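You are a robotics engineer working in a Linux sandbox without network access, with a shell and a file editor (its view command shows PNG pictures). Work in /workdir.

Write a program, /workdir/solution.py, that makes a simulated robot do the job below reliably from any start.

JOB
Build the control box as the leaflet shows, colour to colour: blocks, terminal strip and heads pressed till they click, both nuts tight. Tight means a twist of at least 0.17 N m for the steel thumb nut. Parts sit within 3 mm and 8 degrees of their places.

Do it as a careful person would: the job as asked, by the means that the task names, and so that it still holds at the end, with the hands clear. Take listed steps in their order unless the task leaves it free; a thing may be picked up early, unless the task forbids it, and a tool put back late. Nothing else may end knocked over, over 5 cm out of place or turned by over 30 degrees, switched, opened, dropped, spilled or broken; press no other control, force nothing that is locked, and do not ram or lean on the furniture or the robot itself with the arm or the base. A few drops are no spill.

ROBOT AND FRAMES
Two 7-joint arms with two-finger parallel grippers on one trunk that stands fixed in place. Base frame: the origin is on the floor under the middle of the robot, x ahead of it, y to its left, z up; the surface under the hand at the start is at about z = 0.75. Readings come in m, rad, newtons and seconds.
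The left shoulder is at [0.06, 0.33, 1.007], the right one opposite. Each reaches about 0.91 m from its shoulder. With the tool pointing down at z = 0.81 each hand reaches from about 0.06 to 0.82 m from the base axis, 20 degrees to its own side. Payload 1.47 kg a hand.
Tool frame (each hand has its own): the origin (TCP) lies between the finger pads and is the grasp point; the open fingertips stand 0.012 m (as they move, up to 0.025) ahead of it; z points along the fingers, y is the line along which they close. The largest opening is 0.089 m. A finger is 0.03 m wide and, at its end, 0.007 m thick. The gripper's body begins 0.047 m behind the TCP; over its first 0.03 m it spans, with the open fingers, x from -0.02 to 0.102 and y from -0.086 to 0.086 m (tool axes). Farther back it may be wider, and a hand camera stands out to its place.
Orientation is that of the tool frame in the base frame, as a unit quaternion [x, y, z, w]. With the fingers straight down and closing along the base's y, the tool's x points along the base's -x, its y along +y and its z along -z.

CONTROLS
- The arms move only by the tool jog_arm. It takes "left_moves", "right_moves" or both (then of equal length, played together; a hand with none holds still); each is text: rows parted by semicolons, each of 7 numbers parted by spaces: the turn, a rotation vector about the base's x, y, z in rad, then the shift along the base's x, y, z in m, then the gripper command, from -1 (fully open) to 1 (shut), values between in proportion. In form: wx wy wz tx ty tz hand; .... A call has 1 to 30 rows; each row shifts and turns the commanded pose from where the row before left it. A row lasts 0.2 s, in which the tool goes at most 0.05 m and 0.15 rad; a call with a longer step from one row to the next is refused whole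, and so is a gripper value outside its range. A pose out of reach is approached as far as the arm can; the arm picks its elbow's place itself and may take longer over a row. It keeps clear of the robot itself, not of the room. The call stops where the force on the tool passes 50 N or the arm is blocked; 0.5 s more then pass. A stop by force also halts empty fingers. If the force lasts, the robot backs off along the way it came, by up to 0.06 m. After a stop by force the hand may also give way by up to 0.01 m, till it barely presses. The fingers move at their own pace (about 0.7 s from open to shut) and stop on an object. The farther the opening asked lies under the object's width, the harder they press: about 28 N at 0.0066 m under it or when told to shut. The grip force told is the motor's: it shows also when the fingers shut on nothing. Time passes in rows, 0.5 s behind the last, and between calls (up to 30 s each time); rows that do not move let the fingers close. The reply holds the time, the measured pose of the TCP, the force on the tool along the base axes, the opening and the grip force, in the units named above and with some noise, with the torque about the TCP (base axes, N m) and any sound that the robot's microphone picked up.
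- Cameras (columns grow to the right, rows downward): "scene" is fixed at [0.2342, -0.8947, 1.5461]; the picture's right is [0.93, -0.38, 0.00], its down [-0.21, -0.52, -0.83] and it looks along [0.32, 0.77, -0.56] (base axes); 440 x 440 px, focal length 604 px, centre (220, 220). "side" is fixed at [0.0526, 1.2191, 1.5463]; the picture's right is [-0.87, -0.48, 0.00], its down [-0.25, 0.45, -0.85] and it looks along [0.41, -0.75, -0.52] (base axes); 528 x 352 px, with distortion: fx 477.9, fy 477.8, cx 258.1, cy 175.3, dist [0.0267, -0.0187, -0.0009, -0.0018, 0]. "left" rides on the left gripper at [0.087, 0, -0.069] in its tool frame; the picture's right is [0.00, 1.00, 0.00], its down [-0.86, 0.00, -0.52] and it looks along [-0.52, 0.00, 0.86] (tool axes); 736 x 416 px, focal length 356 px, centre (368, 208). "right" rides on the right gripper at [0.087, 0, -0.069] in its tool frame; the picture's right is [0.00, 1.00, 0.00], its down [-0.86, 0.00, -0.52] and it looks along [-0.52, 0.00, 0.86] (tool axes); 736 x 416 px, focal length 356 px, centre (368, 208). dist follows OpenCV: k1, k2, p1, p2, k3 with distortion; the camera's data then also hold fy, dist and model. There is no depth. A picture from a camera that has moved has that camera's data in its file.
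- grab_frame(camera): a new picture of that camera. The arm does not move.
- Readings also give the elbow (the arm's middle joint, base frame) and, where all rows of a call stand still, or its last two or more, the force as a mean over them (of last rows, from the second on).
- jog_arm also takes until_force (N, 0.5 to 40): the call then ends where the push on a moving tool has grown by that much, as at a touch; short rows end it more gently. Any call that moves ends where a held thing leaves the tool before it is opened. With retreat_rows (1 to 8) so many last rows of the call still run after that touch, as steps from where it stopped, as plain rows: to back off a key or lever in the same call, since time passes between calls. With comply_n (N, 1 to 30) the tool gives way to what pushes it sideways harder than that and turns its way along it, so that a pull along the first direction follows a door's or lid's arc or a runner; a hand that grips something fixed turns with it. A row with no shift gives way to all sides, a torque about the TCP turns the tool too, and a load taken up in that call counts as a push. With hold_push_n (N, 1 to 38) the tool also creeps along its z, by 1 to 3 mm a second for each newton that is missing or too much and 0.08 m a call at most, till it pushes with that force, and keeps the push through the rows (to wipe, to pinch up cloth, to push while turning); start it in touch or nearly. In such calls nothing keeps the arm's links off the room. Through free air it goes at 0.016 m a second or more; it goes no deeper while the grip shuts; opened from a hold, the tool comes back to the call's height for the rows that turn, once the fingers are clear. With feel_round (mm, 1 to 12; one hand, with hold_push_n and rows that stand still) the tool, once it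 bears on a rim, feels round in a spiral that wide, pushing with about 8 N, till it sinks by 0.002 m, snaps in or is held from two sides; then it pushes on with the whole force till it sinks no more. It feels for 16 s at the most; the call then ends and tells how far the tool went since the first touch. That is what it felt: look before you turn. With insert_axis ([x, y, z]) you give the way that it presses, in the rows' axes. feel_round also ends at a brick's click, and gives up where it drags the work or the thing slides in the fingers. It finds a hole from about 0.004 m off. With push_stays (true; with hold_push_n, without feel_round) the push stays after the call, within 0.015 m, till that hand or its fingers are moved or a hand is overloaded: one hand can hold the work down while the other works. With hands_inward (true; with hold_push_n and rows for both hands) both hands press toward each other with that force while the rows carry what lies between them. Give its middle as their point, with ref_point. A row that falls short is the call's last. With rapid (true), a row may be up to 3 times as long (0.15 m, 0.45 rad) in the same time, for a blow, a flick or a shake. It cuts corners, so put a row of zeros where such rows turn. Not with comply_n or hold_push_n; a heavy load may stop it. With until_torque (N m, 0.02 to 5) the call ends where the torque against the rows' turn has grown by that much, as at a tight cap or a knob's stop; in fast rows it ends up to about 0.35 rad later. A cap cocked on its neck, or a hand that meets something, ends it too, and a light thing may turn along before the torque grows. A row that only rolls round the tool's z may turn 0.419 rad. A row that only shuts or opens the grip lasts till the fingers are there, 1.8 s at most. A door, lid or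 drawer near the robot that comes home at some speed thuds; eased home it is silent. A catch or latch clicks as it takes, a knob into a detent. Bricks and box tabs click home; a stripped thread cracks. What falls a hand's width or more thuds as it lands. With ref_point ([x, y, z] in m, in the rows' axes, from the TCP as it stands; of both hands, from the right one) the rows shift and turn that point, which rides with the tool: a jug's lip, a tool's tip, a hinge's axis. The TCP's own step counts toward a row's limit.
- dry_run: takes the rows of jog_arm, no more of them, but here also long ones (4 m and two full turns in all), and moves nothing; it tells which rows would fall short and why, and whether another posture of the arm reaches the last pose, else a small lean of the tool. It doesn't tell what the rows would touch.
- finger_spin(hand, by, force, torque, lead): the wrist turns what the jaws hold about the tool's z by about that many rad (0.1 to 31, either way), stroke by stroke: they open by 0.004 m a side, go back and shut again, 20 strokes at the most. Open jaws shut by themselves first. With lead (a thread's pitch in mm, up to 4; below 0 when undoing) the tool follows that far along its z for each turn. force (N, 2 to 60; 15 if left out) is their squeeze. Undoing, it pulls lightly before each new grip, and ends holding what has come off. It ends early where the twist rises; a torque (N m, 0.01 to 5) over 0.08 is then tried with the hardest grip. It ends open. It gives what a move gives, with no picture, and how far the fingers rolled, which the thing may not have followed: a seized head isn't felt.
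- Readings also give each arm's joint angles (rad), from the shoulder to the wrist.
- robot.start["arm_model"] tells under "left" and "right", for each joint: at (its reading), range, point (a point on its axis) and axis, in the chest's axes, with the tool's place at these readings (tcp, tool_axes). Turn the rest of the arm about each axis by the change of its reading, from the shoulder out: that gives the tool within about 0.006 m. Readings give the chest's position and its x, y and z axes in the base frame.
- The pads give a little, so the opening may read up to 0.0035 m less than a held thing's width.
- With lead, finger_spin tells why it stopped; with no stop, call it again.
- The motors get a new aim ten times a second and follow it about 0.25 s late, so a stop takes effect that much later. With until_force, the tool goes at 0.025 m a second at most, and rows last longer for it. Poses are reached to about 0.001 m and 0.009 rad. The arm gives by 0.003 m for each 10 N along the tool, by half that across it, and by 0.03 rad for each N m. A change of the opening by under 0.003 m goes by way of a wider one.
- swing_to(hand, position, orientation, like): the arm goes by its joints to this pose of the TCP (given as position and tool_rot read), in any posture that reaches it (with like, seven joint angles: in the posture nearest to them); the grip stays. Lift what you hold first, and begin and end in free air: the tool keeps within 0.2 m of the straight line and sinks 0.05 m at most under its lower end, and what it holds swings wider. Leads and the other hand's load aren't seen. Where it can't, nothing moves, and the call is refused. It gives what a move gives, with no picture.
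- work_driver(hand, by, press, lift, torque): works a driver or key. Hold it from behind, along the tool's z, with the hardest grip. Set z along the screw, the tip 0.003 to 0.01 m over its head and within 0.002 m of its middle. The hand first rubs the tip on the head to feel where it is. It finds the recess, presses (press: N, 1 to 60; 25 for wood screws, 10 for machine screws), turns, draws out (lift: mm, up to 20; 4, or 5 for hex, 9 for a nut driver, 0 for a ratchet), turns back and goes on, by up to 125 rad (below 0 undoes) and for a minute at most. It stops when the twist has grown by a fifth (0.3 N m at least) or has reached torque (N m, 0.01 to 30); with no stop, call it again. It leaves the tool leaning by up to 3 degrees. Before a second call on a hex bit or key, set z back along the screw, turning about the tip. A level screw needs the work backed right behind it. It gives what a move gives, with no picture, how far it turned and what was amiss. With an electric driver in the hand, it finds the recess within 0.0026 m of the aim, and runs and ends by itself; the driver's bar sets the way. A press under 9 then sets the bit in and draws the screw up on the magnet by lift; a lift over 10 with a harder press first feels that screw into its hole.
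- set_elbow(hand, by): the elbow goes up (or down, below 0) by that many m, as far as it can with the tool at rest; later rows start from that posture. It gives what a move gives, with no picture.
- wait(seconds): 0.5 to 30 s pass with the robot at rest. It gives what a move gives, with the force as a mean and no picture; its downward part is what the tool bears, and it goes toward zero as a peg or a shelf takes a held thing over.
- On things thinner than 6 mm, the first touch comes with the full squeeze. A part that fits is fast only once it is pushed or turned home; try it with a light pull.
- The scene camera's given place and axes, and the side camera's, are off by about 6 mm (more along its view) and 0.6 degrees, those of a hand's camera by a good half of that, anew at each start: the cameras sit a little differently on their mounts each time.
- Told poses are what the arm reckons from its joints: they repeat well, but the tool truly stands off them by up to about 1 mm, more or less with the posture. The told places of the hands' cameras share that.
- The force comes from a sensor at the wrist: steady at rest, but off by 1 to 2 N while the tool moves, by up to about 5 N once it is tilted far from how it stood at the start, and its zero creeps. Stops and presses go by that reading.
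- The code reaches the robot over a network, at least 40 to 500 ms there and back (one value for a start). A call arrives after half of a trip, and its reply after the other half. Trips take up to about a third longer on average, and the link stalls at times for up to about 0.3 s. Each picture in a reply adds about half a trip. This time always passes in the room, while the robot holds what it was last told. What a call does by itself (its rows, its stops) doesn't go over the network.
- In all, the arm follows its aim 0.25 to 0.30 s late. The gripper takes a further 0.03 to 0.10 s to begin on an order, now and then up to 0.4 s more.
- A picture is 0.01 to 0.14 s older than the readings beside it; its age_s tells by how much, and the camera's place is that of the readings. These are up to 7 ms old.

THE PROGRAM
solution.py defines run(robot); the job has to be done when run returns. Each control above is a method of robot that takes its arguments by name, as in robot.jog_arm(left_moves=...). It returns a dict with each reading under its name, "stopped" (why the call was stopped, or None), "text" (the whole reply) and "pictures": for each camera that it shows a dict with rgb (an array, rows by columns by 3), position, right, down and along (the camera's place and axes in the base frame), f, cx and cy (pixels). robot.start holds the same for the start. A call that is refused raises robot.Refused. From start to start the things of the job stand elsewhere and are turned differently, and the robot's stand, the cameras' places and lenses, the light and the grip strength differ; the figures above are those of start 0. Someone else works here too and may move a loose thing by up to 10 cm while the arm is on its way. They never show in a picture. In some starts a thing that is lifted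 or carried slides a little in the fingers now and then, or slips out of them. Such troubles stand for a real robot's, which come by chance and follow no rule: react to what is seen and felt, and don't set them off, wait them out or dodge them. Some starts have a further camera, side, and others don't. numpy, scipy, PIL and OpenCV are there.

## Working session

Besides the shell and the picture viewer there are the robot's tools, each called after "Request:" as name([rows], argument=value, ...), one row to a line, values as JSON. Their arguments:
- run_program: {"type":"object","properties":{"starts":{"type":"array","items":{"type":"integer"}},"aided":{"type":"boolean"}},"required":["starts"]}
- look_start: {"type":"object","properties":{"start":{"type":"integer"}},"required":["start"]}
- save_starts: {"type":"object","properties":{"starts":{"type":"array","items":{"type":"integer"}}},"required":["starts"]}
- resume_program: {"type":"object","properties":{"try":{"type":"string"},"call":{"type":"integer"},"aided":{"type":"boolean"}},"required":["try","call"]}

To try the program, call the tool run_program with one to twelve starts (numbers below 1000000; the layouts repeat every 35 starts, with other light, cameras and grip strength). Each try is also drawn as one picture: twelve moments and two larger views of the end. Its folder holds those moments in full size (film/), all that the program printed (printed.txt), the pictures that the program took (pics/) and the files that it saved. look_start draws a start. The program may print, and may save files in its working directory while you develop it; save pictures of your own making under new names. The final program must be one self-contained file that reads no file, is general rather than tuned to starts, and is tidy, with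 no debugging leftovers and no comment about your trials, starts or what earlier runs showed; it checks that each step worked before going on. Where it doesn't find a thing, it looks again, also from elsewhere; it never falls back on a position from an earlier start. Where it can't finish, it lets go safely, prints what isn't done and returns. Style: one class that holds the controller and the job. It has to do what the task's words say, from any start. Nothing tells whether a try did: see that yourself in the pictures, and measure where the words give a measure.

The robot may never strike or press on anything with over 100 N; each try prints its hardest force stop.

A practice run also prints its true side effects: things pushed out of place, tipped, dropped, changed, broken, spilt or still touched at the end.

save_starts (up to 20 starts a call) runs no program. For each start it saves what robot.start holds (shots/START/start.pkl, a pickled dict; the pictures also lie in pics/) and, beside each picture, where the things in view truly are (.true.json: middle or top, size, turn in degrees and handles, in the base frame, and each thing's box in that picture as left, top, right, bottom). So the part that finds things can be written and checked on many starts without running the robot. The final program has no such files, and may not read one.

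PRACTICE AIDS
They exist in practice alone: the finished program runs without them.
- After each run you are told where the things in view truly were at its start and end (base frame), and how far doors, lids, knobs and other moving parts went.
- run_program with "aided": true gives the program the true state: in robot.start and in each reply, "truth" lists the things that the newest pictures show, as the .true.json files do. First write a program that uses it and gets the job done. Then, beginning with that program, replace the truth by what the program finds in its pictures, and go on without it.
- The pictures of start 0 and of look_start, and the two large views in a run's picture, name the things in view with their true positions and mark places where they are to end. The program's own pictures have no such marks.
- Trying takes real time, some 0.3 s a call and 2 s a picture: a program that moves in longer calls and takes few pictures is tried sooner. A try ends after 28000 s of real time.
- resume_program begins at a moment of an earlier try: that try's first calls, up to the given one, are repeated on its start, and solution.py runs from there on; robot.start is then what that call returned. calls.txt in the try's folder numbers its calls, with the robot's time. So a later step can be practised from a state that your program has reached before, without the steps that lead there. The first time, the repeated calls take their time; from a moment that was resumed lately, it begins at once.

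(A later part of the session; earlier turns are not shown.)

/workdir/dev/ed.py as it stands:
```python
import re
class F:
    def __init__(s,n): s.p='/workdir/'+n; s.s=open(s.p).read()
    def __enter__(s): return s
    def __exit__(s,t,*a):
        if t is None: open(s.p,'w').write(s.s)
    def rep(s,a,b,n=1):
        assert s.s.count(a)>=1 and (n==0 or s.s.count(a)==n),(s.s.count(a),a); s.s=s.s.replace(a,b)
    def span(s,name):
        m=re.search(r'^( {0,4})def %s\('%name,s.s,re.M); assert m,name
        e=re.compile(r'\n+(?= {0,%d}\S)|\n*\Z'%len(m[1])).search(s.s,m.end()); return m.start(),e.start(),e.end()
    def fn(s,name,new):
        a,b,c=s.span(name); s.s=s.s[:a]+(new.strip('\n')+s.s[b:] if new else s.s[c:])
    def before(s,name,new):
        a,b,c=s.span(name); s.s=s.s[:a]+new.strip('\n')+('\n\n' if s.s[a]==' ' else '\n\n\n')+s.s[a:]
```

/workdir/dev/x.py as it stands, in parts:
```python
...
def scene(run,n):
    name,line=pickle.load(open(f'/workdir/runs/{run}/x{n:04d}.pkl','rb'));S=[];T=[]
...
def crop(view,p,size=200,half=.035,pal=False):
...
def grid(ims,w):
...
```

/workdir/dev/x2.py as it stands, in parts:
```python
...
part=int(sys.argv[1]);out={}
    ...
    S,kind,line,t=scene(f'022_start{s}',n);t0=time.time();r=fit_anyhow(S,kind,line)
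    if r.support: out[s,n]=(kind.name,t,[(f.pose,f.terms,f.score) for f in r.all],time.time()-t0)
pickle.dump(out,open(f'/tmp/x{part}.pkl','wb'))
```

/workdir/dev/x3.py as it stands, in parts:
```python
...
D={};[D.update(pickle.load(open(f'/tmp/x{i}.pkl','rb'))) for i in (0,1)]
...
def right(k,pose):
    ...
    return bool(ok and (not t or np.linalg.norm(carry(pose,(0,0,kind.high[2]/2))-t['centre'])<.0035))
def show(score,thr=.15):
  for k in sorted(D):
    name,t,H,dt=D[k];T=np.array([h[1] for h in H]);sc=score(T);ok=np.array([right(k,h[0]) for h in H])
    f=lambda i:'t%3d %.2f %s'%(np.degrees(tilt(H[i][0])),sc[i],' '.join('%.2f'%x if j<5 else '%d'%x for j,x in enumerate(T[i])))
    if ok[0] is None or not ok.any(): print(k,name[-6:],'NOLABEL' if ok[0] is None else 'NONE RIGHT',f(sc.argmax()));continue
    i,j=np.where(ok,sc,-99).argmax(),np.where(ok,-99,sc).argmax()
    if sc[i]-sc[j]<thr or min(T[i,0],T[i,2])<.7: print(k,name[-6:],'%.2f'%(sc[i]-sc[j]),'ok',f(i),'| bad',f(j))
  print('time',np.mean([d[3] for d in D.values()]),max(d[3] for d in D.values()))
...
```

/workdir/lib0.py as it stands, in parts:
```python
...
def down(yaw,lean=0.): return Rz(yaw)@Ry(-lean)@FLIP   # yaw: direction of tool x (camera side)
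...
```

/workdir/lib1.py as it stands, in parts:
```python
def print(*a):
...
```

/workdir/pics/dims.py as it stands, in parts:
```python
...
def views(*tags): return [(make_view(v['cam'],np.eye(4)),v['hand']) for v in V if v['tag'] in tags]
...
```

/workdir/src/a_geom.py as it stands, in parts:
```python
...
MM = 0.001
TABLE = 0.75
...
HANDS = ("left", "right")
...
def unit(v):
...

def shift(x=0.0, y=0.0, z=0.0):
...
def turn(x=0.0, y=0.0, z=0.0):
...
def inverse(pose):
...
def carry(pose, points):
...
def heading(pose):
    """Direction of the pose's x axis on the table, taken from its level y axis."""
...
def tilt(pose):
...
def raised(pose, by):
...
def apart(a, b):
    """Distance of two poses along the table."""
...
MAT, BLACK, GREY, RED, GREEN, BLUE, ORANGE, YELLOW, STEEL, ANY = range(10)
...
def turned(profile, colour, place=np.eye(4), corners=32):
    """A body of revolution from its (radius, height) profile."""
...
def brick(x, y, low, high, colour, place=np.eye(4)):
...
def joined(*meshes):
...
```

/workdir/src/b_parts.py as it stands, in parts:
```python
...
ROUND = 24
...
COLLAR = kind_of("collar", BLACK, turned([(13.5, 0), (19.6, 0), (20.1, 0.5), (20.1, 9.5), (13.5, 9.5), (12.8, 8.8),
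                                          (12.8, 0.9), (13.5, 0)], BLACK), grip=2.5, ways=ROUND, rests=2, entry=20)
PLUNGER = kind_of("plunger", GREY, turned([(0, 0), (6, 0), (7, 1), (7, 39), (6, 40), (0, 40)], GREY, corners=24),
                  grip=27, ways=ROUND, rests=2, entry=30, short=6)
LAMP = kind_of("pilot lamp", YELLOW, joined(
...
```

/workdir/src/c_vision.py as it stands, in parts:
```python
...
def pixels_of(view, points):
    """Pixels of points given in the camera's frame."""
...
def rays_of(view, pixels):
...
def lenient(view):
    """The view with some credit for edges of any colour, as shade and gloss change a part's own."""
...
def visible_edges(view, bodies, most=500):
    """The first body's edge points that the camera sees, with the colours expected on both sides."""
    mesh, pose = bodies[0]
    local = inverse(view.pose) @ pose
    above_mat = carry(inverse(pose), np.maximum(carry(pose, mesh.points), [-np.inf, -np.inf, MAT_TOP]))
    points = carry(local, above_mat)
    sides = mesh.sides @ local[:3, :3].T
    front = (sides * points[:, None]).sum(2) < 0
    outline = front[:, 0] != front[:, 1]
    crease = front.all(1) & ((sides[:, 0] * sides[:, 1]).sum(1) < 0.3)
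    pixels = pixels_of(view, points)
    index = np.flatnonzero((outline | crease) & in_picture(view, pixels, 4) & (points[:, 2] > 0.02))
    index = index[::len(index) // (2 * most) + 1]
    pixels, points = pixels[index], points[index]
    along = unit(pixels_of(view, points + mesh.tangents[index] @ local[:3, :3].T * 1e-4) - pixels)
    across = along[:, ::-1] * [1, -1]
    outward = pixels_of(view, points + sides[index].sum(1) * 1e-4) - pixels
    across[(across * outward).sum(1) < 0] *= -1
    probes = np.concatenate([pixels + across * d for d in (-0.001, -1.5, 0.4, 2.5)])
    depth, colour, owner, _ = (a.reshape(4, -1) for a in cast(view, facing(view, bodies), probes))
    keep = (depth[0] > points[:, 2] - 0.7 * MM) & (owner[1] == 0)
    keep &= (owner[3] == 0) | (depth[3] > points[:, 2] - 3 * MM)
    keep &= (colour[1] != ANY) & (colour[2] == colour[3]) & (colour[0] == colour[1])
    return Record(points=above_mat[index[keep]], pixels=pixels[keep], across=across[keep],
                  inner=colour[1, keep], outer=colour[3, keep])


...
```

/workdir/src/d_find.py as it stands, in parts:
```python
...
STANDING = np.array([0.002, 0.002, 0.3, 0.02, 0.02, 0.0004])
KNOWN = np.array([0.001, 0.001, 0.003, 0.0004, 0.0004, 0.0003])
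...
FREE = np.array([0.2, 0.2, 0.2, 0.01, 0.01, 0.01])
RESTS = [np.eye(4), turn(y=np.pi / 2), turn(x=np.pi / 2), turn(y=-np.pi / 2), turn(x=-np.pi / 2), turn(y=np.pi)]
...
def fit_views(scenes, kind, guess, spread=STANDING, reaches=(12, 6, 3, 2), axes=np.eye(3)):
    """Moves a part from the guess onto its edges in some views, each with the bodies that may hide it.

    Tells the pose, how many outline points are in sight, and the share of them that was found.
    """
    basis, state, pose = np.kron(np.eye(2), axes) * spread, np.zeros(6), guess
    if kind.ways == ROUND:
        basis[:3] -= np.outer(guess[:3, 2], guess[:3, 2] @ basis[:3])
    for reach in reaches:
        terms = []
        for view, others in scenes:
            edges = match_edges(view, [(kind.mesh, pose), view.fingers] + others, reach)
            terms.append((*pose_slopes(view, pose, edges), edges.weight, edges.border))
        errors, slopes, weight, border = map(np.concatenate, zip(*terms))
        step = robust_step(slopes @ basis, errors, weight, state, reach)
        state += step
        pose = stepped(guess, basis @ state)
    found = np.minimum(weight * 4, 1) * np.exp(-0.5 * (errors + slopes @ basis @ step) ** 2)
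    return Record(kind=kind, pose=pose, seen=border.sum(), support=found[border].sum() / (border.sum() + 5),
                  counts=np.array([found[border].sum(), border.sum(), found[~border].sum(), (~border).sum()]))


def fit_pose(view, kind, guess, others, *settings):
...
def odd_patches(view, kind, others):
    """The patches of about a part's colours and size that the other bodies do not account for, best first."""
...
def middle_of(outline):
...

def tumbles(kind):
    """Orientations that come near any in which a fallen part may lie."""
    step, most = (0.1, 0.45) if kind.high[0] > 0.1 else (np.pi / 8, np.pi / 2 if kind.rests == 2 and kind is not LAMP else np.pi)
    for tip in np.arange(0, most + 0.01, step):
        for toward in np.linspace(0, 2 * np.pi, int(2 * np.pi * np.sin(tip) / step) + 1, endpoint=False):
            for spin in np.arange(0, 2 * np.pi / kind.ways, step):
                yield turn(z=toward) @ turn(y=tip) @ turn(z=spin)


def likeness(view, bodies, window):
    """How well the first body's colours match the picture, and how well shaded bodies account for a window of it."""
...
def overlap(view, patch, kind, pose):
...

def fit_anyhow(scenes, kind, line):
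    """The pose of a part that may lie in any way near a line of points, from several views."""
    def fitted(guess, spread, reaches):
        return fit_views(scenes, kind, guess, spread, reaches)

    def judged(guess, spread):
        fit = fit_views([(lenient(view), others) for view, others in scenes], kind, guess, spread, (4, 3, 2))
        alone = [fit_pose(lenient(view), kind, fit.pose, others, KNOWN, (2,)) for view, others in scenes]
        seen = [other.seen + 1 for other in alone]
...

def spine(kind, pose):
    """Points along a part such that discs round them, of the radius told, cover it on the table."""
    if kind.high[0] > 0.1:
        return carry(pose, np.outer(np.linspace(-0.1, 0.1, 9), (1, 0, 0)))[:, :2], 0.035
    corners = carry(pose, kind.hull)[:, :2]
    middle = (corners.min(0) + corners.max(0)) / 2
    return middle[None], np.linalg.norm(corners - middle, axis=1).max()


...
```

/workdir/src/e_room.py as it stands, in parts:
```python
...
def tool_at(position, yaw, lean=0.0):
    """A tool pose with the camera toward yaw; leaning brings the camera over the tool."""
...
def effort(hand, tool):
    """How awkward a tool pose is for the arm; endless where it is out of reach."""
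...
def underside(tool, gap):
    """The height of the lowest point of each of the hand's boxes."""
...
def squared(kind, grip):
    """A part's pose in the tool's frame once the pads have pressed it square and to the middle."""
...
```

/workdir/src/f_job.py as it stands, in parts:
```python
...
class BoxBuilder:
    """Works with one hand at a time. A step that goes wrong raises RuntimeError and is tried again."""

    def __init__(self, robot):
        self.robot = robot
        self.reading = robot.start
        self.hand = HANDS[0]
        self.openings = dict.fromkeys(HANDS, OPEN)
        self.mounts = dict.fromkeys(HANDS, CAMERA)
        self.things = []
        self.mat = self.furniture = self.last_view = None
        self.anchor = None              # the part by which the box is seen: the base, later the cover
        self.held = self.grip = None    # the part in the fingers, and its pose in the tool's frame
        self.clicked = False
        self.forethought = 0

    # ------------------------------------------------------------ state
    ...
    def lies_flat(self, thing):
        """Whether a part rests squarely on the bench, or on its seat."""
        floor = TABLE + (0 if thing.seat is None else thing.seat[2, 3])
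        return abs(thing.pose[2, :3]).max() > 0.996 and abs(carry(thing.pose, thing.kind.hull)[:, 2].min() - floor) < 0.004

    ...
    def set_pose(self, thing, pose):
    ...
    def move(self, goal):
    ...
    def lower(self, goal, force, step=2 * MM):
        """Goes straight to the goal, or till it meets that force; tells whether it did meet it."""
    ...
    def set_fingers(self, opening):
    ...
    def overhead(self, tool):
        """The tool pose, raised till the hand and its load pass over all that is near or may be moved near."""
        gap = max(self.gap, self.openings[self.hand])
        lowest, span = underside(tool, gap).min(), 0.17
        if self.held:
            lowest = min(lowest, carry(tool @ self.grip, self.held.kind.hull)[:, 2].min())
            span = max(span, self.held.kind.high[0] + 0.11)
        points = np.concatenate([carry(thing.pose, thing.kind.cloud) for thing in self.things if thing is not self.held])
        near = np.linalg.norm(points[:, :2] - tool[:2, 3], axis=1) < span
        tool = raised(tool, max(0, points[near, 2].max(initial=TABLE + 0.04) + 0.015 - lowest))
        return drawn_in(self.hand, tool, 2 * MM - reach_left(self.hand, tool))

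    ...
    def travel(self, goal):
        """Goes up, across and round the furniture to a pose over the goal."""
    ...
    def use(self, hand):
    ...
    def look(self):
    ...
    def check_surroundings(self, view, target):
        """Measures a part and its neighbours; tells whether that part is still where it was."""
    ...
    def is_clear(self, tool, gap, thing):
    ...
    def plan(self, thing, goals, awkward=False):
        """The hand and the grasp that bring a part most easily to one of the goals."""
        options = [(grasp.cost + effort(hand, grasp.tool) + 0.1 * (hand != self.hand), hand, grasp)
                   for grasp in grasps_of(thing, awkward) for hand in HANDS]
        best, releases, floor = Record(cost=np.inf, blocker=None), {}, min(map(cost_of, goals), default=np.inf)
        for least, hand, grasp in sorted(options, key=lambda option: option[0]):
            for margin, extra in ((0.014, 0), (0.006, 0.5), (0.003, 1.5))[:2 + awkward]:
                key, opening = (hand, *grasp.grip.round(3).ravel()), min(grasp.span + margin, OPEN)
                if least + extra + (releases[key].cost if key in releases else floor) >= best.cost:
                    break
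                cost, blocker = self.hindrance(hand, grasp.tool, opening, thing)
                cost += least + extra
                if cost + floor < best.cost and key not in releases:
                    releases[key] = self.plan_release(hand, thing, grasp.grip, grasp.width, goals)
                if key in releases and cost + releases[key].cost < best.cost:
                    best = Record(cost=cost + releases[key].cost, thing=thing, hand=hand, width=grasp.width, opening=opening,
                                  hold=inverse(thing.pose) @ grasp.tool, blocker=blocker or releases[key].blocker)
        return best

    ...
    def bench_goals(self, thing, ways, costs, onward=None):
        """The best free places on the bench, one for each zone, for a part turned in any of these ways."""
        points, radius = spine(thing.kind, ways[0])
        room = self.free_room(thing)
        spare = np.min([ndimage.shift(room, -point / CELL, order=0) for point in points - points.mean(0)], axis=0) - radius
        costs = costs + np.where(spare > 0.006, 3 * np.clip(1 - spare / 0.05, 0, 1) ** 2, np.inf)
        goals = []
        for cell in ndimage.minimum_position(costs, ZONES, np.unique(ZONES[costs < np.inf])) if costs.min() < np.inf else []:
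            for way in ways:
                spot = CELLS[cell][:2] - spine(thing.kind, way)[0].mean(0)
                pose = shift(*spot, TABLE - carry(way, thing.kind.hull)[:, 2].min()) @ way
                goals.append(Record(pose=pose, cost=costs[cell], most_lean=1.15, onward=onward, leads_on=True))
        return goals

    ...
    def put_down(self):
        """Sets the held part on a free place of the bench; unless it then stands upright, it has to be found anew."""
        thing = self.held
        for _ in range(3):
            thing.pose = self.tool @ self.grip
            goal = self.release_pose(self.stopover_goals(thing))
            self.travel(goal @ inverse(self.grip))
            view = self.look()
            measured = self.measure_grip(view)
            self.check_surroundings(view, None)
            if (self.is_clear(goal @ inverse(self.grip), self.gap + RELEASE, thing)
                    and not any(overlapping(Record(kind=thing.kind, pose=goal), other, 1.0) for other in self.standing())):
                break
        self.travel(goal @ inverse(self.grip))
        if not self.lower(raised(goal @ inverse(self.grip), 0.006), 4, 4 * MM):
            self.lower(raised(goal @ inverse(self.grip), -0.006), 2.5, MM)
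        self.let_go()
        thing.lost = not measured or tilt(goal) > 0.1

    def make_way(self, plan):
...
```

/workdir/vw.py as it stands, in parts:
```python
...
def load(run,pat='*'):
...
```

View /tmp/a.png

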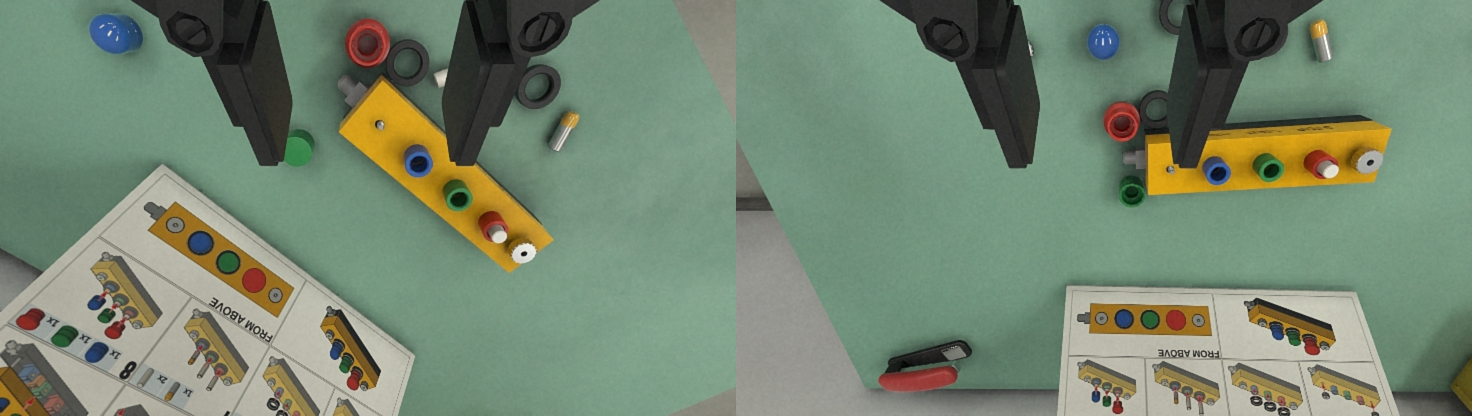

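```bash
cd /workdir && for r in 42 45; do grep -E "^  pick thumb|put_down|exam mb nut|grip b nut|INJECT thumb|SETBACK.*nut" runs/022_start$r/log.txt | sed -E 's/RuntimeError//; s/cost //; s/open.*//; s/  +/ /g' | cut -c1-110 | awk '/nut/{p=1} p' | uniq | head -48; echo; done
```

```text
 pick thumb nut left (0.4834 0.0050 0.7498 y0.0 t0.0) 0.07 lean 0.00 
 * INJECT thumb nut
!! SETBACK #450 in insert ('the thumb nut slipped out of the fingers')
 * exam mb nut 0.64 t177 ERR [ 0.3 -0.8 -1.1] tilt 180
 pick thumb nut right (0.6496 -0.0851 0.7500 y-0.0 t0.0) 0.10 lean 0.00 
 pick thumb nut right (0.4306 0.0648 0.7636 y154.6 t176.9) 10.71 lean 0.52 
 * exam mb nut 0.64 t121 ERR [ 2.5 -0.2 1.4] tilt 180
 pick thumb nut right (0.4400 0.0722 0.7623 y166.4 t120.8) 9.26 lean 0.25 
!! SETBACK #520 in pick ('the fingers met something on the way to the thumb nut')
 pick thumb nut right (0.4407 0.0728 0.7624 y170.0 t120.7) 11.39 lean 0.45 
 pick thumb nut right (0.4403 0.0715 0.7623 y164.7 t120.5) 9.47 lean 0.25 
!! SETBACK #530 in pick ('the fingers met something on the way to the thumb nut')
 pick thumb nut right (0.4408 0.0721 0.7623 y167.1 t120.5) 8.99 lean 0.25 
 put_down
 * exam mb nut 0.73 t179 ERR [-0.2 0.1 0.9] tilt 180
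 pick thumb nut left (0.5627 0.0540 0.7656 y102.5 t179.2) 8.20 lean 1.05 
 put_down
 * grip b nut [-1.9 0. 0.7] t93 ERR [-2. 0.1 0.5] tilt 91
 * exam mb nut 0.73 t87 ERR [-0.3 -0.6 -0.8] tilt 90
 pick thumb nut left (0.5581 0.0495 0.7609 y116.2 t87.5) 4.21 lean 1.05 
 put_down
 pick thumb nut left (0.5556 0.0494 0.7610 y113.3 t0.3) 0.18 lean 0.00 
 * exam mb nut 0.62 t36 ERR [ 0.5 -1.5 4.4] tilt 0
 pick thumb nut left (0.5564 0.0420 0.7552 y108.8 t36.1) 1.21 lean 0.62 
 put_down
 pick thumb nut left (0.5555 0.0398 0.7547 y140.3 t0.4) 0.18 lean 0.00 
 put_down
 * grip b nut [ 2.8 0. -4.2] t1 ERR [-0.3 0.4 0.7] tilt 0
 pick thumb nut left (0.5495 0.0445 0.7501 y142.7 t0.2) 0.02 lean 0.00 
 * INJECT thumb nut
!! SETBACK #672 in insert ('the thumb nut slipped out of the fingers')
 * exam mb nut 0.64 t87 ERR [ 1.7 -0.9 0.7] tilt 180
 pick thumb nut left (0.4902 0.0580 0.7573 y147.8 t86.9) 5.36 lean 0.00 
 put_down
 * grip b nut [-2.5 0.2 -1.1] t91 ERR [-4.1 0.5 -1.3] tilt 177
 * exam mb nut 0.68 t53 ERR [-1.4 -0.5 -1.1] tilt 180
 pick thumb nut left (0.4839 0.0602 0.7513 y25.6 t53.1) 1.80 lean 0.92 
!! SETBACK #727 in pick ('the fingers met something on the way to the thumb nut')
 pick thumb nut left (0.4832 0.0604 0.7513 y23.2 t53.2) 1.81 lean 0.92 
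!! SETBACK #735 in pick ('the fingers met something on the way to the thumb nut')
 pick thumb nut left (0.4834 0.0606 0.7512 y22.5 t53.2) 1.82 lean 0.92 
!! SETBACK #741 in pick ('the fingers met something on the way to the thumb nut')
 pick thumb nut left (0.4832 0.0604 0.7512 y22.7 t53.2) 1.82 lean 0.92 
!! SETBACK #747 in pick ('the fingers met something on the way to the thumb nut')
 pick thumb nut left (0.4832 0.0604 0.7512 y21.5 t53.2) 1.82 lean 0.92 
!! SETBACK #753 in pick ('the fingers met something on the way to the thumb nut')
 pick thumb nut left (0.4830 0.0611 0.7511 y20.3 t53.2) 1.83 lean 0.92 
!! SETBACK #759 in pick ('the fingers met something on the way to the thumb nut')

 pick thumb nut left (0.4745 0.0028 0.7500 y0.0 t0.0) 0.05 lean 0.00 
 * INJECT thumb nut
!! SETBACK #415 in insert ('the thumb nut slipped out of the fingers')
 * exam mb nut 0.61 t36 ERR [0.7 0.4 4.6] tilt 0
 pick thumb nut left (0.5511 0.0117 0.7499 y-0.0 t0.0) 0.05 lean 0.00 
 pick thumb nut right (0.4806 0.0077 0.7554 y-168.7 t36.4) 1.23 lean 0.62 
 put_down
 * grip b nut [ 9.8 0. -2. ] t38 ERR [ 1.3 0.1 -0.8] tilt 36
 pick thumb nut right (0.4848 0.0103 0.7481 y-146.3 t0.5) 0.04 lean 0.00 
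 * INJECT thumb nut
!! SETBACK #489 in insert ('the thumb nut slipped out of the fingers')
 * exam mb nut 0.62 t115 ERR [ 2.4 -1. 1.2] tilt 180
 put_down
 pick thumb nut right (0.6587 -0.0582 0.7614 y141.1 t114.9) 6.34 lean 0.25 
 pick thumb nut right (0.6581 -0.0556 0.7614 y147.8 t114.7) 6.55 lean 0.00 
 put_down
 * grip b nut [ 1.4 0. -4.5] t70 ERR [-1.9 -0.6 -2. ] tilt 155
 * exam mb nut 0.76 t179 ERR [0.2 0.3 0.4] tilt 180
 pick thumb nut right (0.5522 -0.1106 0.7651 y-1.0 t179.3) 8.13 lean 1.05 
 put_down
 * grip b nut [-4.4 0. 1. ] t91 ERR [-4.6 -0.2 1.6] tilt 90
 * exam mb nut 0.62 t149 ERR [-1.1 0.5 4.1] tilt 180
 pick thumb nut right (0.5304 -0.0975 0.7676 y-46.6 t148.6) 7.09 lean 0.92 
 put_down
 * grip b nut [ 4.5 -0. -3.2] t86 ERR [ 0.2 0. -1.7] tilt 121
 * exam mb nut 0.67 t143 ERR [-1. 2.4 1.9] tilt 180
 pick thumb nut right (0.5257 -0.1025 0.7651 y-79.0 t142.5) 6.78 lean 0.92 
!! SETBACK #623 in pick ('the fingers met something on the way to the thumb nut')
 pick thumb nut right (0.5265 -0.1029 0.7650 y-81.4 t142.3) 6.77 lean 0.92 
!! SETBACK #629 in pick ('the fingers met something on the way to the thumb nut')
 pick thumb nut right (0.5267 -0.1030 0.7649 y-83.1 t142.2) 6.76 lean 0.92 
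!! SETBACK #635 in pick ('the fingers met something on the way to the thumb nut')
 pick thumb nut right (0.5269 -0.1027 0.7648 y-82.6 t142.2) 6.76 lean 0.92 
 pick thumb nut right (0.5279 -0.1026 0.7647 y-86.4 t141.7) 6.75 lean 0.92 
!! SETBACK #645 in pick ('the fingers met something on the way to the thumb nut')
 pick thumb nut right (0.5275 -0.1026 0.7646 y-83.9 t141.5) 6.78 lean 0.92 
!! SETBACK #651 in pick ('the fingers met something on the way to the thumb nut')
 pick thumb nut right (0.5276 -0.1025 0.7646 y-85.2 t141.5) 6.77 lean 0.78 
!! SETBACK #657 in pick ('the fingers met something on the way to the thumb nut')
 pick thumb nut right (0.5281 -0.1027 0.7645 y-87.3 t141.3) 6.75 lean 0.78 
!! SETBACK #663 in pick ('the fingers met something on the way to the thumb nut')
 pick thumb nut right (0.5273 -0.1025 0.7645 y-84.9 t141.2) 6.76 lean 0.78 
 put_down
 * grip b nut [ 2.7 -0.1 -2.4] t85 ERR [ 1. 0.3 -2.3] tilt 129
 * exam mb nut 0.74 t118 ERR [ 1.8 -1.3 1.1] tilt 180
 pick thumb nut right (0.5387 -0.1116 0.7617 y149.8 t117.8) 6.05 lean 0.45 
!! SETBACK #700 in pick ('the fingers met something on the way to the thumb nut')
 pick thumb nut right (0.5388 -0.1109 0.7616 y153.6 t117.7) 5.99 lean 0.45 
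```

```bash
cd /workdir && cp -r src /tmp/src_bak_023 && cat > /tmp/e.py <<'E'
exec(open('/workdir/dev/ed.py').read())
with F('src/d_find.py') as f:
    f.rep('''    Tells the pose, how many outline points are in sight, and the share of them that was found.
''','''    Tells the pose, how many outline points are in sight, the share of them that was found,
    and by how much the edge points found outnumber those missed.
''')
    f.rep('''                  counts=np.array([found[border].sum(), border.sum(), found[~border].sum(), (~border).sum()]))''',
          '''                  surplus=(found - np.where(border, 0.5, 0.53)).sum())''')
    f.fn('tumbles','''
def tumbles(kind):
    """Orientations that come near any in which a fallen part may lie."""
    step, most = (0.1, 0.45) if kind.high[0] > 0.1 else (np.pi / 8, np.pi / 2 if kind.two_ended else np.pi)
    for tip in np.arange(0, most + 0.01, step):
        for toward in np.linspace(0, 2 * np.pi, int(2 * np.pi * np.sin(tip) / step) + 1, endpoint=False):
            for spin in np.arange(0, 2 * np.pi / kind.ways, step):
                yield turn(z=toward) @ turn(y=tip) @ turn(z=spin)
''')
    f.fn('fit_anyhow','''
def crossing(sighted):
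    """The point where the rays through the middles of the patches sighted come nearest."""
    rays = [unit(view.pose[:3, :3] @ rays_of(view, middle_of(patch)[None])[0]) for view, patch in sighted]
    across = [np.eye(3) - np.outer(ray, ray) for ray in rays]
    return np.linalg.solve(sum(across), sum(a @ view.pose[:3, 3] for a, (view, _) in zip(across, sighted)))


def window_round(view, point, radius):
    square = np.mgrid[-1:1:50j, -1:1:50j, 0:1].reshape(3, -1).T * radius
    pixels = pixels_of(view, carry(inverse(view.pose), point) + square).round()
    return pixels.clip(0, np.array(view.image.shape[1::-1]) - 1)


def fit_anyhow(scenes, kind, line):
    """The pose of a part that may lie in any way near a line of points, from several views."""
    def fitted(guess, spread, reaches):
        return fit_views(scenes, kind, guess, spread, reaches)

    def judged(guess, spread):
        fit = fit_views([(lenient(view), others) for view, others in scenes], kind, guess, spread, (4, 3, 2))
        alone = [fit_pose(lenient(view), kind, fit.pose, others, KNOWN, (2,)) for view, others in scenes]
        looks = [(other.support, *likeness(view, [(kind.mesh, other.pose), view.fingers] + others, window))
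                 for other, (view, others), window in zip(alone, scenes, windows)]
        support, alike, shading = np.average(looks, 0, [other.seen + 1 for other in alone])
        covers = np.mean([overlap(view, patch, kind, fit.pose) for view, patch in sighted])
        sunk = max(0, TABLE - 3 * MM - bottom_of(kind, fit.pose))
        fit.score = 0.5 * support + fit.support + alike + shading + 0.2 * (spread is STANDING) - 100 * sunk
        fit.surplus = sum(other.surplus for other in alone)
        fit.support = min(support, alike) * (covers > 0.48 and fit.seen > 80)
        return fit

    def best_of(fits):
        scale = np.mean([fit.seen + 1 for fit in fits])
        return max(fits, key=lambda fit: fit.score + 1.5 * fit.surplus / scale)

    sighted = []
    for view, others in scenes:
        trace = pixels_of(view, carry(inverse(view.pose), line))
        sighted += [(view, patch.outline) for patch in odd_patches(view, kind, others)
                    if any(cv2.pointPolygonTest(patch.outline, pixel.tolist(), True) > -12 for pixel in trace)][:1]
    if len(sighted) < 2:
        return Record(support=0)
    middle, centre = crossing(sighted), shift(z=kind.high[2] / 2)
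    scenes = [(view, [(mesh, pose) for mesh, pose in others
                      if abs(carry(pose, mesh.points) - middle).max(1).min() < kind.high[0] + 0.04])
              for view, others in scenes]
    windows = [window_round(view, middle, np.linalg.norm(kind.high - centre[:3, 3])) for view, _ in scenes]
    flips = [centre @ turn(*np.pi * axis) @ inverse(centre) for axis in np.eye(4, 3, -1)[:4 if kind.ways == 1 else 2]]
    fits = []
    for rest in RESTS[:2 if kind.ways == ROUND else 3]:
        poses = [shift(*middle) @ turn(z=yaw) @ rest @ inverse(centre) for yaw in np.arange(36) * np.pi / 18]
        poses = [raised(pose, TABLE - bottom_of(kind, pose)) for pose in poses]
        fits += [judged(fitted(pose @ flip, STANDING, (12, 6, 4)).pose, STANDING)
                 for pose in likeliest(sighted, kind, poses, 3 if kind.ways == ROUND else 2) for flip in flips]
    poses = [shift(*middle) @ way @ inverse(centre) for way in tumbles(kind)]
    rough = [fitted(pose @ flip, FREE, (16, 10, 6, 4))
             for pose in likeliest(sighted, kind, poses, 8) for flip in flips[:2 if kind.ways == ROUND else 1]]
    rough = sorted(rough, key=lambda fit: -fit.support)[:2] + [best_of(fits)]
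    best = best_of(fits + [judged(fitted(fit.pose @ flip, FREE, (8, 5)).pose, FREE) for fit in rough for flip in flips])
    if kind.two_ended and best.pose[2, 2] < 0:
        best.pose = best.pose @ flips[1]
    return best
''')
with F('src/b_parts.py') as f:
    f.fn('kind_of','''
def kind_of(name, colour, mesh, grip, ways, entry=0, grip_x=0, grip_top=None, short=0, clicks=False, two_ended=False):
    """A kind of part. It looks the same when turned in so many ways and, if two-ended, upside down.

    grip, grip_top and grip_x bound where the pads go. Coming down, the part first meets the
    box at entry over its seat, and it is let go at short over it. These lengths are in mm.
    """
    corners = mesh.quads.reshape(-1, 3)
    hull = corners[ConvexHull(corners).vertices]
    cloud = mesh.points[np.unique((mesh.points / (3 * MM)).round(), axis=0, return_index=True)[1]]
    return Record(name=name, colour=colour, mesh=mesh, hull=hull, cloud=cloud, high=hull.max(0), ways=ways,
                  grip=grip * MM, grip_x=grip_x * MM, grip_top=grip_top * MM if grip_top else hull[:, 2].max(),
                  entry=entry * MM, short=short * MM, clicks=clicks, two_ended=two_ended)


def bottom_of(kind, pose):
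    return carry(pose, kind.hull)[:, 2].min()
''')
    f.rep('ways=ROUND, rests=2, entry=20)','ways=ROUND, entry=20, two_ended=True)')
    f.rep('ways=ROUND, rests=2, entry=30, short=6)','ways=ROUND, entry=30, short=6, two_ended=True)')
    f.s=re.sub(r', rests=\d','',f.s)
E
python /tmp/e.py; grep -n "rests" src/*.py; grep -n "plunger\|collar" runs/022_start42/log.txt | grep -E "exam|pick" | cut -c1-100 | head; grep -E "exam (collar|lunger)" runs/022*/log.txt | cut -c1-110
```

```text
src/f_job.py:54:        """Whether a part rests squarely on the bench, or on its seat."""
891:  pick collar left (0.6151 0.1180 0.7499 y0.0 t0.0) cost 0.71 lean 0.00 open 54 w 40 -> 
918:  * exam collar 0.80 t0 ERR [-0.4 -0.7 -1.7] tilt 0
920:  pick collar left (0.5107 0.2593 0.7500 y0.0 t0.0) cost 0.71 lean 0.00 open 54 w 40 -> 
950:  pick collar left (0.5587 0.1883 0.7500 y90.0 t0.0) cost 0.70 lean 0.00 open 54 w 40 -> 
976:  * exam collar 0.82 t1 ERR [-0.2 -0.6 -1.3] tilt 0
978:  pick collar left (0.4603 -0.1967 0.7500 y-0.0 t0.0) cost 0.70 lean 0.00 open 54 w 40 -> 
1010:  pick collar left (0.5216 0.1782 0.7500 y-90.0 t0.0) cost 0.69 lean 0.00 open 54 w 40 -> 
1037:  * exam collar 0.84 t0 ERR [-0.1  0.3 -1.1] tilt 0
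1039:  pick collar left (0.5229 0.1782 0.7492 y-29.9 t0.4) cost 0.70 lean 0.00 open 54 w 40 -> 
1085:  pick plunger left (0.4473 -0.0711 0.7500 y-0.0 t0.0) cost 0.74 lean 0.00 open 28 w 14 -> 
runs/022_start42/log.txt:  * exam collar 0.80 t0 ERR [-0.4 -0.7 -1.7] tilt 0
runs/022_start42/log.txt:  * exam collar 0.82 t1 ERR [-0.2 -0.6 -1.3] tilt 0
runs/022_start42/log.txt:  * exam collar 0.84 t0 ERR [-0.1  0.3 -1.1] tilt 0
runs/022_start42/log.txt:  * exam lunger 0.87 t90 ERR [-0.4  0.2 -0.6] tilt 90
runs/022_start42/log.txt:  * exam lunger 0.88 t91 
runs/022_start42/log.txt:  * exam lunger 0.91 t90 
runs/022_start45/log.txt:  * exam collar 0.77 t1 ERR [ 0.  -0.2 -0.7] tilt 180
runs/022_start45/log.txt:  * exam collar 0.92 t42 ERR [-0.2  0.7 -0.9] tilt 138
runs/022_start45/log.txt:  * exam collar 0.49 t32 ERR [ 1.4 16.1 29.1] tilt 0
runs/022_start45/log.txt:  * exam collar 0.00
runs/022_start45/log.txt:  * exam collar 0.34 t21 ERR [ 5.4  8.3 36.3] tilt 0
runs/022_start45/log.txt:  * exam collar 0.47 t31 ERR [ 0.9 16.1 30.7] tilt 0
runs/022_start45/log.txt:  * exam collar 0.27 t144 ERR [-135.7   15.6  157.9] tilt 0
runs/022_start45/log.txt:  * exam collar 0.00
runs/022_start45/log.txt:  * exam collar 0.00
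runs/022_start45/log.txt:  * exam collar 0.33 t99 ERR [ 24.6 -34.   65.3] tilt 0
runs/022_start45/log.txt:  * exam collar 0.00
runs/022_start45/log.txt:  * exam collar 0.00
runs/022_start45/log.txt:  * exam collar 0.00
runs/022_start45/log.txt:  * exam collar 0.00
runs/022_start45/log.txt:  * exam collar 0.00
runs/022_start45/log.txt:  * exam collar 0.60 t85 ERR [ 74.7  88.8 -10.1] tilt 0
runs/022_start45/log.txt:  * exam collar 0.20 t128 ERR [17.9  3.8 44.9] tilt 180
runs/022_start45/log.txt:  * exam collar 0.20 t78 ERR [ 26.8 -40.4  59.8] tilt 0
runs/022_start45/log.txt:  * exam collar 0.18 t84 ERR [-37.2  -4.8  94. ] tilt 180
runs/022_start45/log.txt:  * exam collar 0.11 t119 ERR [-29.2  46.1  96.8] tilt 180
runs/022_start45/log.txt:  * exam collar 0.39 t151 ERR [10.7 15.3 26.1] tilt 0
runs/022_start45/log.txt:  * exam collar 0.50 t122 ERR [ 8.6 16.8 24.3] tilt 0
runs/022_start45/log.txt:  * exam collar 0.00
runs/022_start45/log.txt:  * exam collar 0.00
runs/022_start45/log.txt:  * exam collar 0.00
runs/022_start45/log.txt:  * exam collar 0.00
runs/022_start45/log.txt:  * exam collar 0.00
runs/022_start45/log.txt:  * exam collar 0.63 t64 ERR [18.3 56.1  6.2] tilt 0
runs/022_start45/log.txt:  * exam lunger 0.89 t90 ERR [-0.3  0.4 -0.3] tilt 90
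runs/022_start45/log.txt:  * exam lunger 0.91 t89 ERR [-0.4  0.1 -0.4] tilt 90
runs/022_start45/log.txt:  * exam lunger 0.90 t90 ERR [-0.  -0.2 -0.4] tilt 90
```

```bash
cd /workdir && python - <<'E'
import json,glob
for f in glob.glob('shots/0/pics/*scene*.true.json')+glob.glob('shots/0/*scene*.true.json'):
    d=json.load(open(f))
    for t in (d if isinstance(d,list) else d.get('things',d)):
        print({k:v for k,v in t.items() if k not in('box',)})
    break
E
```

```text
{'name': 'control box base', 'centre': [0.61, 0.149, 0.781], 'size': [0.24, 0.058, 0.063], 'yaw': -77.0, 'tilt': 0, 'foot_top_z': [0.75, 0.813]}
{'name': 'cable gland', 'centre': [0.573, 0.341, 0.758], 'size': [0.033, 0.022, 0.016], 'yaw': 18.0, 'tilt': 0, 'foot_top_z': [0.75, 0.766]}
{'name': 'control box cover', 'centre': [0.712, 0.534, 0.775], 'size': [0.24, 0.058, 0.05], 'yaw': 72.0, 'tilt': 0, 'foot_top_z': [0.75, 0.8]}
{'name': 'button collar', 'centre': [0.757, -0.134, 0.755], 'size': [0.04, 0.04, 0.01], 'yaw': -125.0, 'tilt': 0, 'foot_top_z': [0.75, 0.76]}
{'name': 'plunger', 'centre': [0.541, -0.199, 0.77], 'size': [0.014, 0.014, 0.04], 'yaw': 59.0, 'tilt': 0, 'foot_top_z': [0.75, 0.79]}
{'name': 'button collar', 'centre': [0.845, -0.118, 0.755], 'size': [0.04, 0.04, 0.01], 'yaw': -17.0, 'tilt': 0, 'foot_top_z': [0.75, 0.76]}
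{'name': 'plunger', 'centre': [0.429, -0.023, 0.77], 'size': [0.014, 0.014, 0.04], 'yaw': 137.0, 'tilt': 0, 'foot_top_z': [0.75, 0.79]}
{'name': 'button collar', 'centre': [0.633, -0.23, 0.755], 'size': [0.04, 0.04, 0.01], 'yaw': -132.0, 'tilt': 0, 'foot_top_z': [0.75, 0.76]}
{'name': 'pilot lamp', 'centre': [0.621, -0.137, 0.77], 'size': [0.014, 0.014, 0.04], 'yaw': 174.0, 'tilt': 0, 'foot_top_z': [0.75, 0.79]}
{'name': 'contact block', 'centre': [0.703, 0.164, 0.768], 'size': [0.02, 0.028, 0.036], 'yaw': 158.0, 'tilt': 0, 'foot_top_z': [0.75, 0.786]}
{'name': 'contact block', 'centre': [0.471, 0.113, 0.768], 'size': [0.02, 0.028, 0.036], 'yaw': 69.0, 'tilt': 0, 'foot_top_z': [0.75, 0.786]}
{'name': 'contact block', 'centre': [0.754, 0.208, 0.768], 'size': [0.02, 0.028, 0.036], 'yaw': -116.0, 'tilt': 0, 'foot_top_z': [0.75, 0.786]}
{'name': 'terminal strip', 'centre': [0.718, 0.349, 0.766], 'size': [0.014, 0.032, 0.032], 'yaw': 101.0, 'tilt': 0, 'foot_top_z': [0.75, 0.782]}
{'name': 'steel thumb nut', 'centre': [0.485, 0.216, 0.757], 'size': [0.024, 0.024, 0.015], 'yaw': -161.0, 'tilt': 0, 'foot_top_z': [0.75, 0.765]}
{'name': 'steel thumb nut', 'centre': [0.589, -0.043, 0.757], 'size': [0.024, 0.024, 0.015], 'yaw': 30.0, 'tilt': 0, 'foot_top_z': [0.75, 0.765]}
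{'name': 'stop mushroom', 'centre': [0.495, -0.091, 0.767], 'size': [0.04, 0.04, 0.034], 'yaw': 85.0, 'tilt': 0, 'foot_top_z': [0.75, 0.784]}
```

```bash
cd /workdir && cat > /tmp/e.py <<'E'
exec(open('/workdir/dev/ed.py').read())
with F('src/f_job.py') as f:
    f.rep('''        self.clicked = False
        self.forethought = 0
''','''        self.misses = []                # tool poses at which a grasp has failed
        self.clicked = False
        self.forethought = 0
''')
    f.rep("abs(carry(thing.pose, thing.kind.hull)[:, 2].min() - floor) < 0.004","abs(bottom_of(thing.kind, thing.pose) - floor) < 0.004")
    f.rep("lowest = min(lowest, carry(tool @ self.grip, self.held.kind.hull)[:, 2].min())","lowest = min(lowest, bottom_of(self.held.kind, tool @ self.grip))")
    f.rep("TABLE - carry(way, thing.kind.hull)[:, 2].min())","TABLE - bottom_of(thing.kind, way))")
    f.rep('''        options = [(grasp.cost + effort(hand, grasp.tool) + 0.1 * (hand != self.hand), hand, grasp)
                   for grasp in grasps_of(thing, awkward) for hand in HANDS]
''','''        options = [(grasp.cost + effort(hand, grasp.tool) + 0.1 * (hand != self.hand)
                    + 2 * sum(resembles(grasp.tool, miss) for miss in self.misses), hand, grasp)
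                   for grasp in grasps_of(thing, awkward) for hand in HANDS]
''')
    f.fn('pick','''
    def close_on(self, plan):
        """Goes down round a part and shuts the fingers; tells whether they stopped at its width."""
        thing, tool = plan.thing, plan.thing.pose @ plan.hold
        over_it = carry(thing.pose, thing.kind.hull)[:, 2].max() + 0.003 - underside(tool, plan.opening)[0]
        for height in (over_it, 0):
            if self.lower(raised(tool, height), 5, 4 * MM) and self.tool[2, 3] > tool[2, 3] + 1.5 * MM:
                return False
        self.set_fingers(0)
        leeway = 0 if self.lies_flat(thing) else 0.004
        return -0.004 - leeway < self.gap - plan.width < 0.002 + leeway

    def pick(self, plan):
        """Takes a part as planned; tells whether it did, or found the bench changed."""
        thing, tool = plan.thing, plan.thing.pose @ plan.hold
        self.use(plan.hand)
        self.move(self.overhead(self.tool))
        self.openings[self.hand] = plan.opening
        looks_past = tool[2, 0] < -0.3
        self.travel(tool_at(thing.pose[:3, 3], heading(tool) + np.pi) if looks_past else tool)
        if not self.check_surroundings(self.look(), thing) or not self.is_clear(thing.pose @ plan.hold, plan.opening, thing):
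            return False
        if looks_past:
            self.travel(thing.pose @ plan.hold)
        if not self.close_on(plan):
            self.set_fingers(plan.opening)
            self.misses.append(tool)
            thing.lost = True
            raise RuntimeError(f"the fingers did not get hold of the {thing.kind.name}")
        self.held, self.grip = thing, squared(thing.kind, inverse(self.tool) @ thing.pose)
        self.clicked = False
        return True
''')
    f.rep('''        """Sets the held part on a free place of the bench; unless it then stands upright, it has to be found anew."""
        thing = self.held
''','''        """Sets the held part on a free place of the bench; one that was or is tipped has to be found anew."""
        thing = self.held
        tipped = tilt(thing.pose) > 0.1
''')
    f.rep('''        thing.lost = not measured or tilt(goal) > 0.1
''','''        self.set_pose(thing, raised(thing.pose, TABLE - bottom_of(thing.kind, thing.pose)))
        thing.lost = tipped or not measured or tilt(thing.pose) > 0.07
''')
with F('src/e_room.py') as f:
    f.before('bearing','''
def resembles(tool, other):
    """Whether two tool poses put the pads at about the same place and in the same way."""
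    return apart(tool, other) < 0.012 and abs(tool[:3, 1] @ other[:3, 1]) > 0.95 and tool[:3, 2] @ other[:3, 2] > 0.9
''')
with F('dev/x2.py') as f:
    f.rep("if r.support: out[s,n]=(kind.name,t,[(f.pose,f.terms,f.score) for f in r.all],time.time()-t0)","out[s,n]=(kind.name,t,getattr(r,'pose',np.eye(4)),r.support,time.time()-t0)")
with F('dev/x3.py') as f:
    f.s=f.s[:f.s.index('def show')]+'''for k in sorted(D):
    name,t,pose,sup,dt=D[k];ok=right(k,pose)
    if not ok or sup<.62: print(k,name,ok,'%.2f t%d'%(sup,np.degrees(tilt(pose))),t and t['tilt'])
print(len(D),'time',np.mean([d[4] for d in D.values()]),max(d[4] for d in D.values()))
'''
E
python /tmp/e.py; export OMP_NUM_THREADS=1 OPENBLAS_NUM_THREADS=1; python - <<'E'
exec(open('/workdir/dev/env.py').read())
print(tool_at((0,0,0),0,-.52)[2,0],tool_at((0,0,0),0,-.25)[2,0],heading(tool_at((0,0,0),.3,-.52)))
E
(python dev/x2.py 0 & python dev/x2.py 1; wait) && python dev/x3.py
```

```text
-0.49688013784373675 -0.24740395925452294 -2.8415926535897933
(38, 420) cable gland None 0.00 t0 None
(38, 595) cable gland None 0.00 t0 None
(42, 1174) pilot lamp None 0.00 t89 None
(45, 1111) collar None 0.00 t0 None
(45, 1604) pilot lamp None 0.00 t179 None
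(55, 242) cable gland None 0.00 t0 None
(55, 255) cable gland False 0.73 t0 180
(55, 300) cable gland False 0.72 t0 180
59 time 2.7258430739580572 22.16658854484558
```

```bash
cd /workdir && export OMP_NUM_THREADS=1 OPENBLAS_NUM_THREADS=1 && cat > /tmp/t.py <<'E'
exec(open('/workdir/dev/x.py').read())
D={};[D.update(pickle.load(open(f'/tmp/x{i}.pkl','rb'))) for i in (0,1)]
print([(k,D[k][1] and D[k][1]['tilt']) for k in sorted(D) if 'gland' in D[k][0]])
ims=[]
for s,n in [(55,255),(55,300)]+[k for k in sorted(D) if 'gland' in D[k][0] and D[k][1] and D[k][1]['tilt']<10][:1]:
    S,kind,line,t=scene(f'022_start{s}',n)
    ims+=[crop(v,np.array(t['centre']),260,.025) for v,_ in S]
grid(ims,3)
E
python /tmp/t.py
```

```text
[((38, 382), 0), ((38, 399), 0), ((38, 420), None), ((38, 595), None), ((42, 348), 0), ((45, 312), 0), ((55, 242), None), ((55, 255), 180), ((55, 300), 180)]
```

View /tmp/a.png

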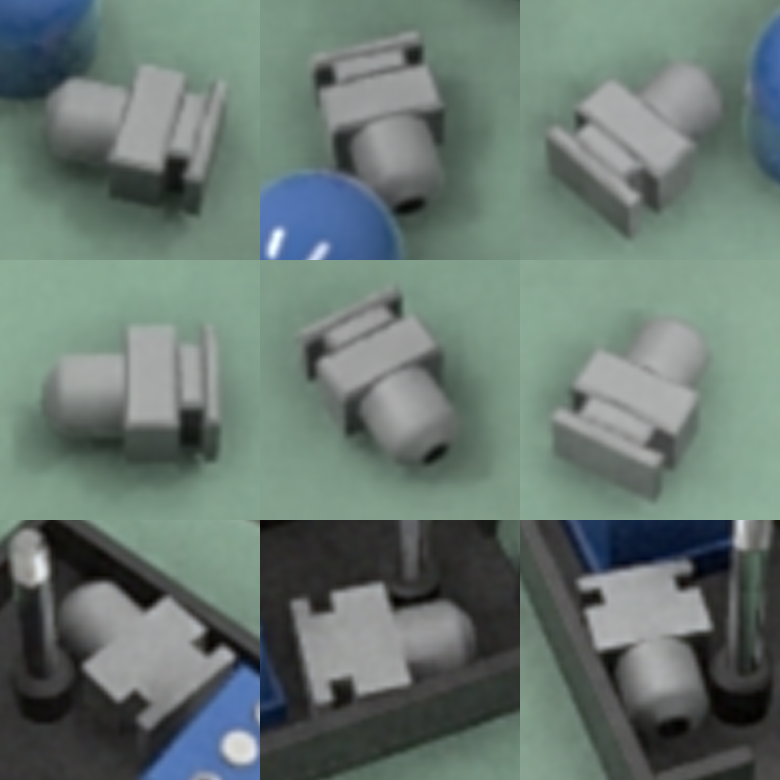

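```bash
cd /workdir && export OMP_NUM_THREADS=1 OPENBLAS_NUM_THREADS=1 && cat > /tmp/t.py <<'E'
exec(open('/workdir/dev/x.py').read())
src=open('/workdir/src/d_find.py').read()
a=src.index('def fit_anyhow');b=src.index('def spine')
exec(src[a:b].replace("        scale = np.mean([fit.seen + 1 for fit in fits])\n","        scale = np.mean([fit.seen + 1 for fit in fits]); ALL[:]=[(np.degrees(tilt(f.pose)),f.score+1.5*f.surplus/scale,f.support) for f in fits]\n"))
ALL=[]
def seamless(mesh,low,high):
    keep=~((mesh.points>np.array(low)*MM)&(mesh.points<np.array(high)*MM)).all(1)
    return Record(**{**vars(mesh),**{k:getattr(mesh,k)[keep] for k in('points','tangents','sides')}})
def gl(v,low=3,w=14):
    nose=turned([(0, 1.4), (7.8, 1.4), (7.8, 13), (4.6, 16.2), (0, 16.2)], GREY, shift(z=7.7) @ turn(y=np.pi / 2), 24)
    m=joined(brick(3.1, 22.2, 0, 15.5, GREY, shift(-15)), brick(10.1, 22.2, 0, 15.5, GREY, shift(-3.7)),nose,
       brick(6, 14, 4, 15.7, ANY, shift(-11.1)) if v==0 else brick(4.7,w,low,15.5,GREY,shift(-11.1)))
    if v: m=seamless(m,(-14,-w/2+.1,15),(-8,w/2-.1,16))
    return kind_of('cable gland',GREY,m,grip=3,grip_x=7.5,ways=1,entry=17)
SC={k:scene(f'022_start{k[0]}',k[1]) for k in [(38,382),(38,399),(42,348),(45,312),(55,255),(55,300)]}
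for args in eval(sys.argv[1]):
    out=[]
    for k,(S,kind,line,t) in SC.items():
        r=fit_anyhow(S,gl(*args),line);A=np.array(ALL);ok=abs(A[:,0]-t['tilt'])<12
        out.append('%.2f(%.2f)'%(A[ok,1].max()-A[~ok,1].max(),r.support))
    print(args,*out)
E
python /tmp/t.py "[(0,),(1,3)]" & python /tmp/t.py "[(1,1.5),(1,1.5,15)]"; wait
```

```text
(0,) 0.09(0.82) 0.19(0.80) 0.26(0.77) 0.28(0.79) -0.07(0.73) -0.03(0.72)
(1, 3) 0.17(0.81) 0.26(0.80) 0.31(0.77) 0.33(0.79) -0.06(0.73) -0.05(0.71)
(1, 1.5) 0.13(0.81) 0.17(0.79) 0.25(0.77) 0.26(0.78) 0.08(0.72) 0.07(0.71)
(1, 1.5, 15) 0.11(0.81) 0.09(0.78) 0.23(0.78) 0.20(0.78) 0.07(0.73) 0.11(0.71)
```

```bash
cd /workdir && export OMP_NUM_THREADS=1 OPENBLAS_NUM_THREADS=1; python /tmp/t.py "[(1,1,14),(1,2,14)]" & python /tmp/t.py "[(1,1.5,13),(1,1.2,14.5)]"; wait
```

```text
(1, 1.5, 13) 0.06(0.81) 0.15(0.79) 0.21(0.77) 0.24(0.78) 0.09(0.72) 0.05(0.71)
(1, 1.2, 14.5) 0.15(0.81) 0.07(0.79) 0.21(0.77) 0.18(0.78) 0.11(0.73) 0.12(0.71)
(1, 1, 14) 0.14(0.81) 0.10(0.80) 0.22(0.77) 0.25(0.79) 0.13(0.72) 0.11(0.70)
(1, 2, 14) 0.16(0.81) 0.21(0.80) 0.26(0.78) 0.30(0.78) 0.04(0.72) 0.05(0.71)
```

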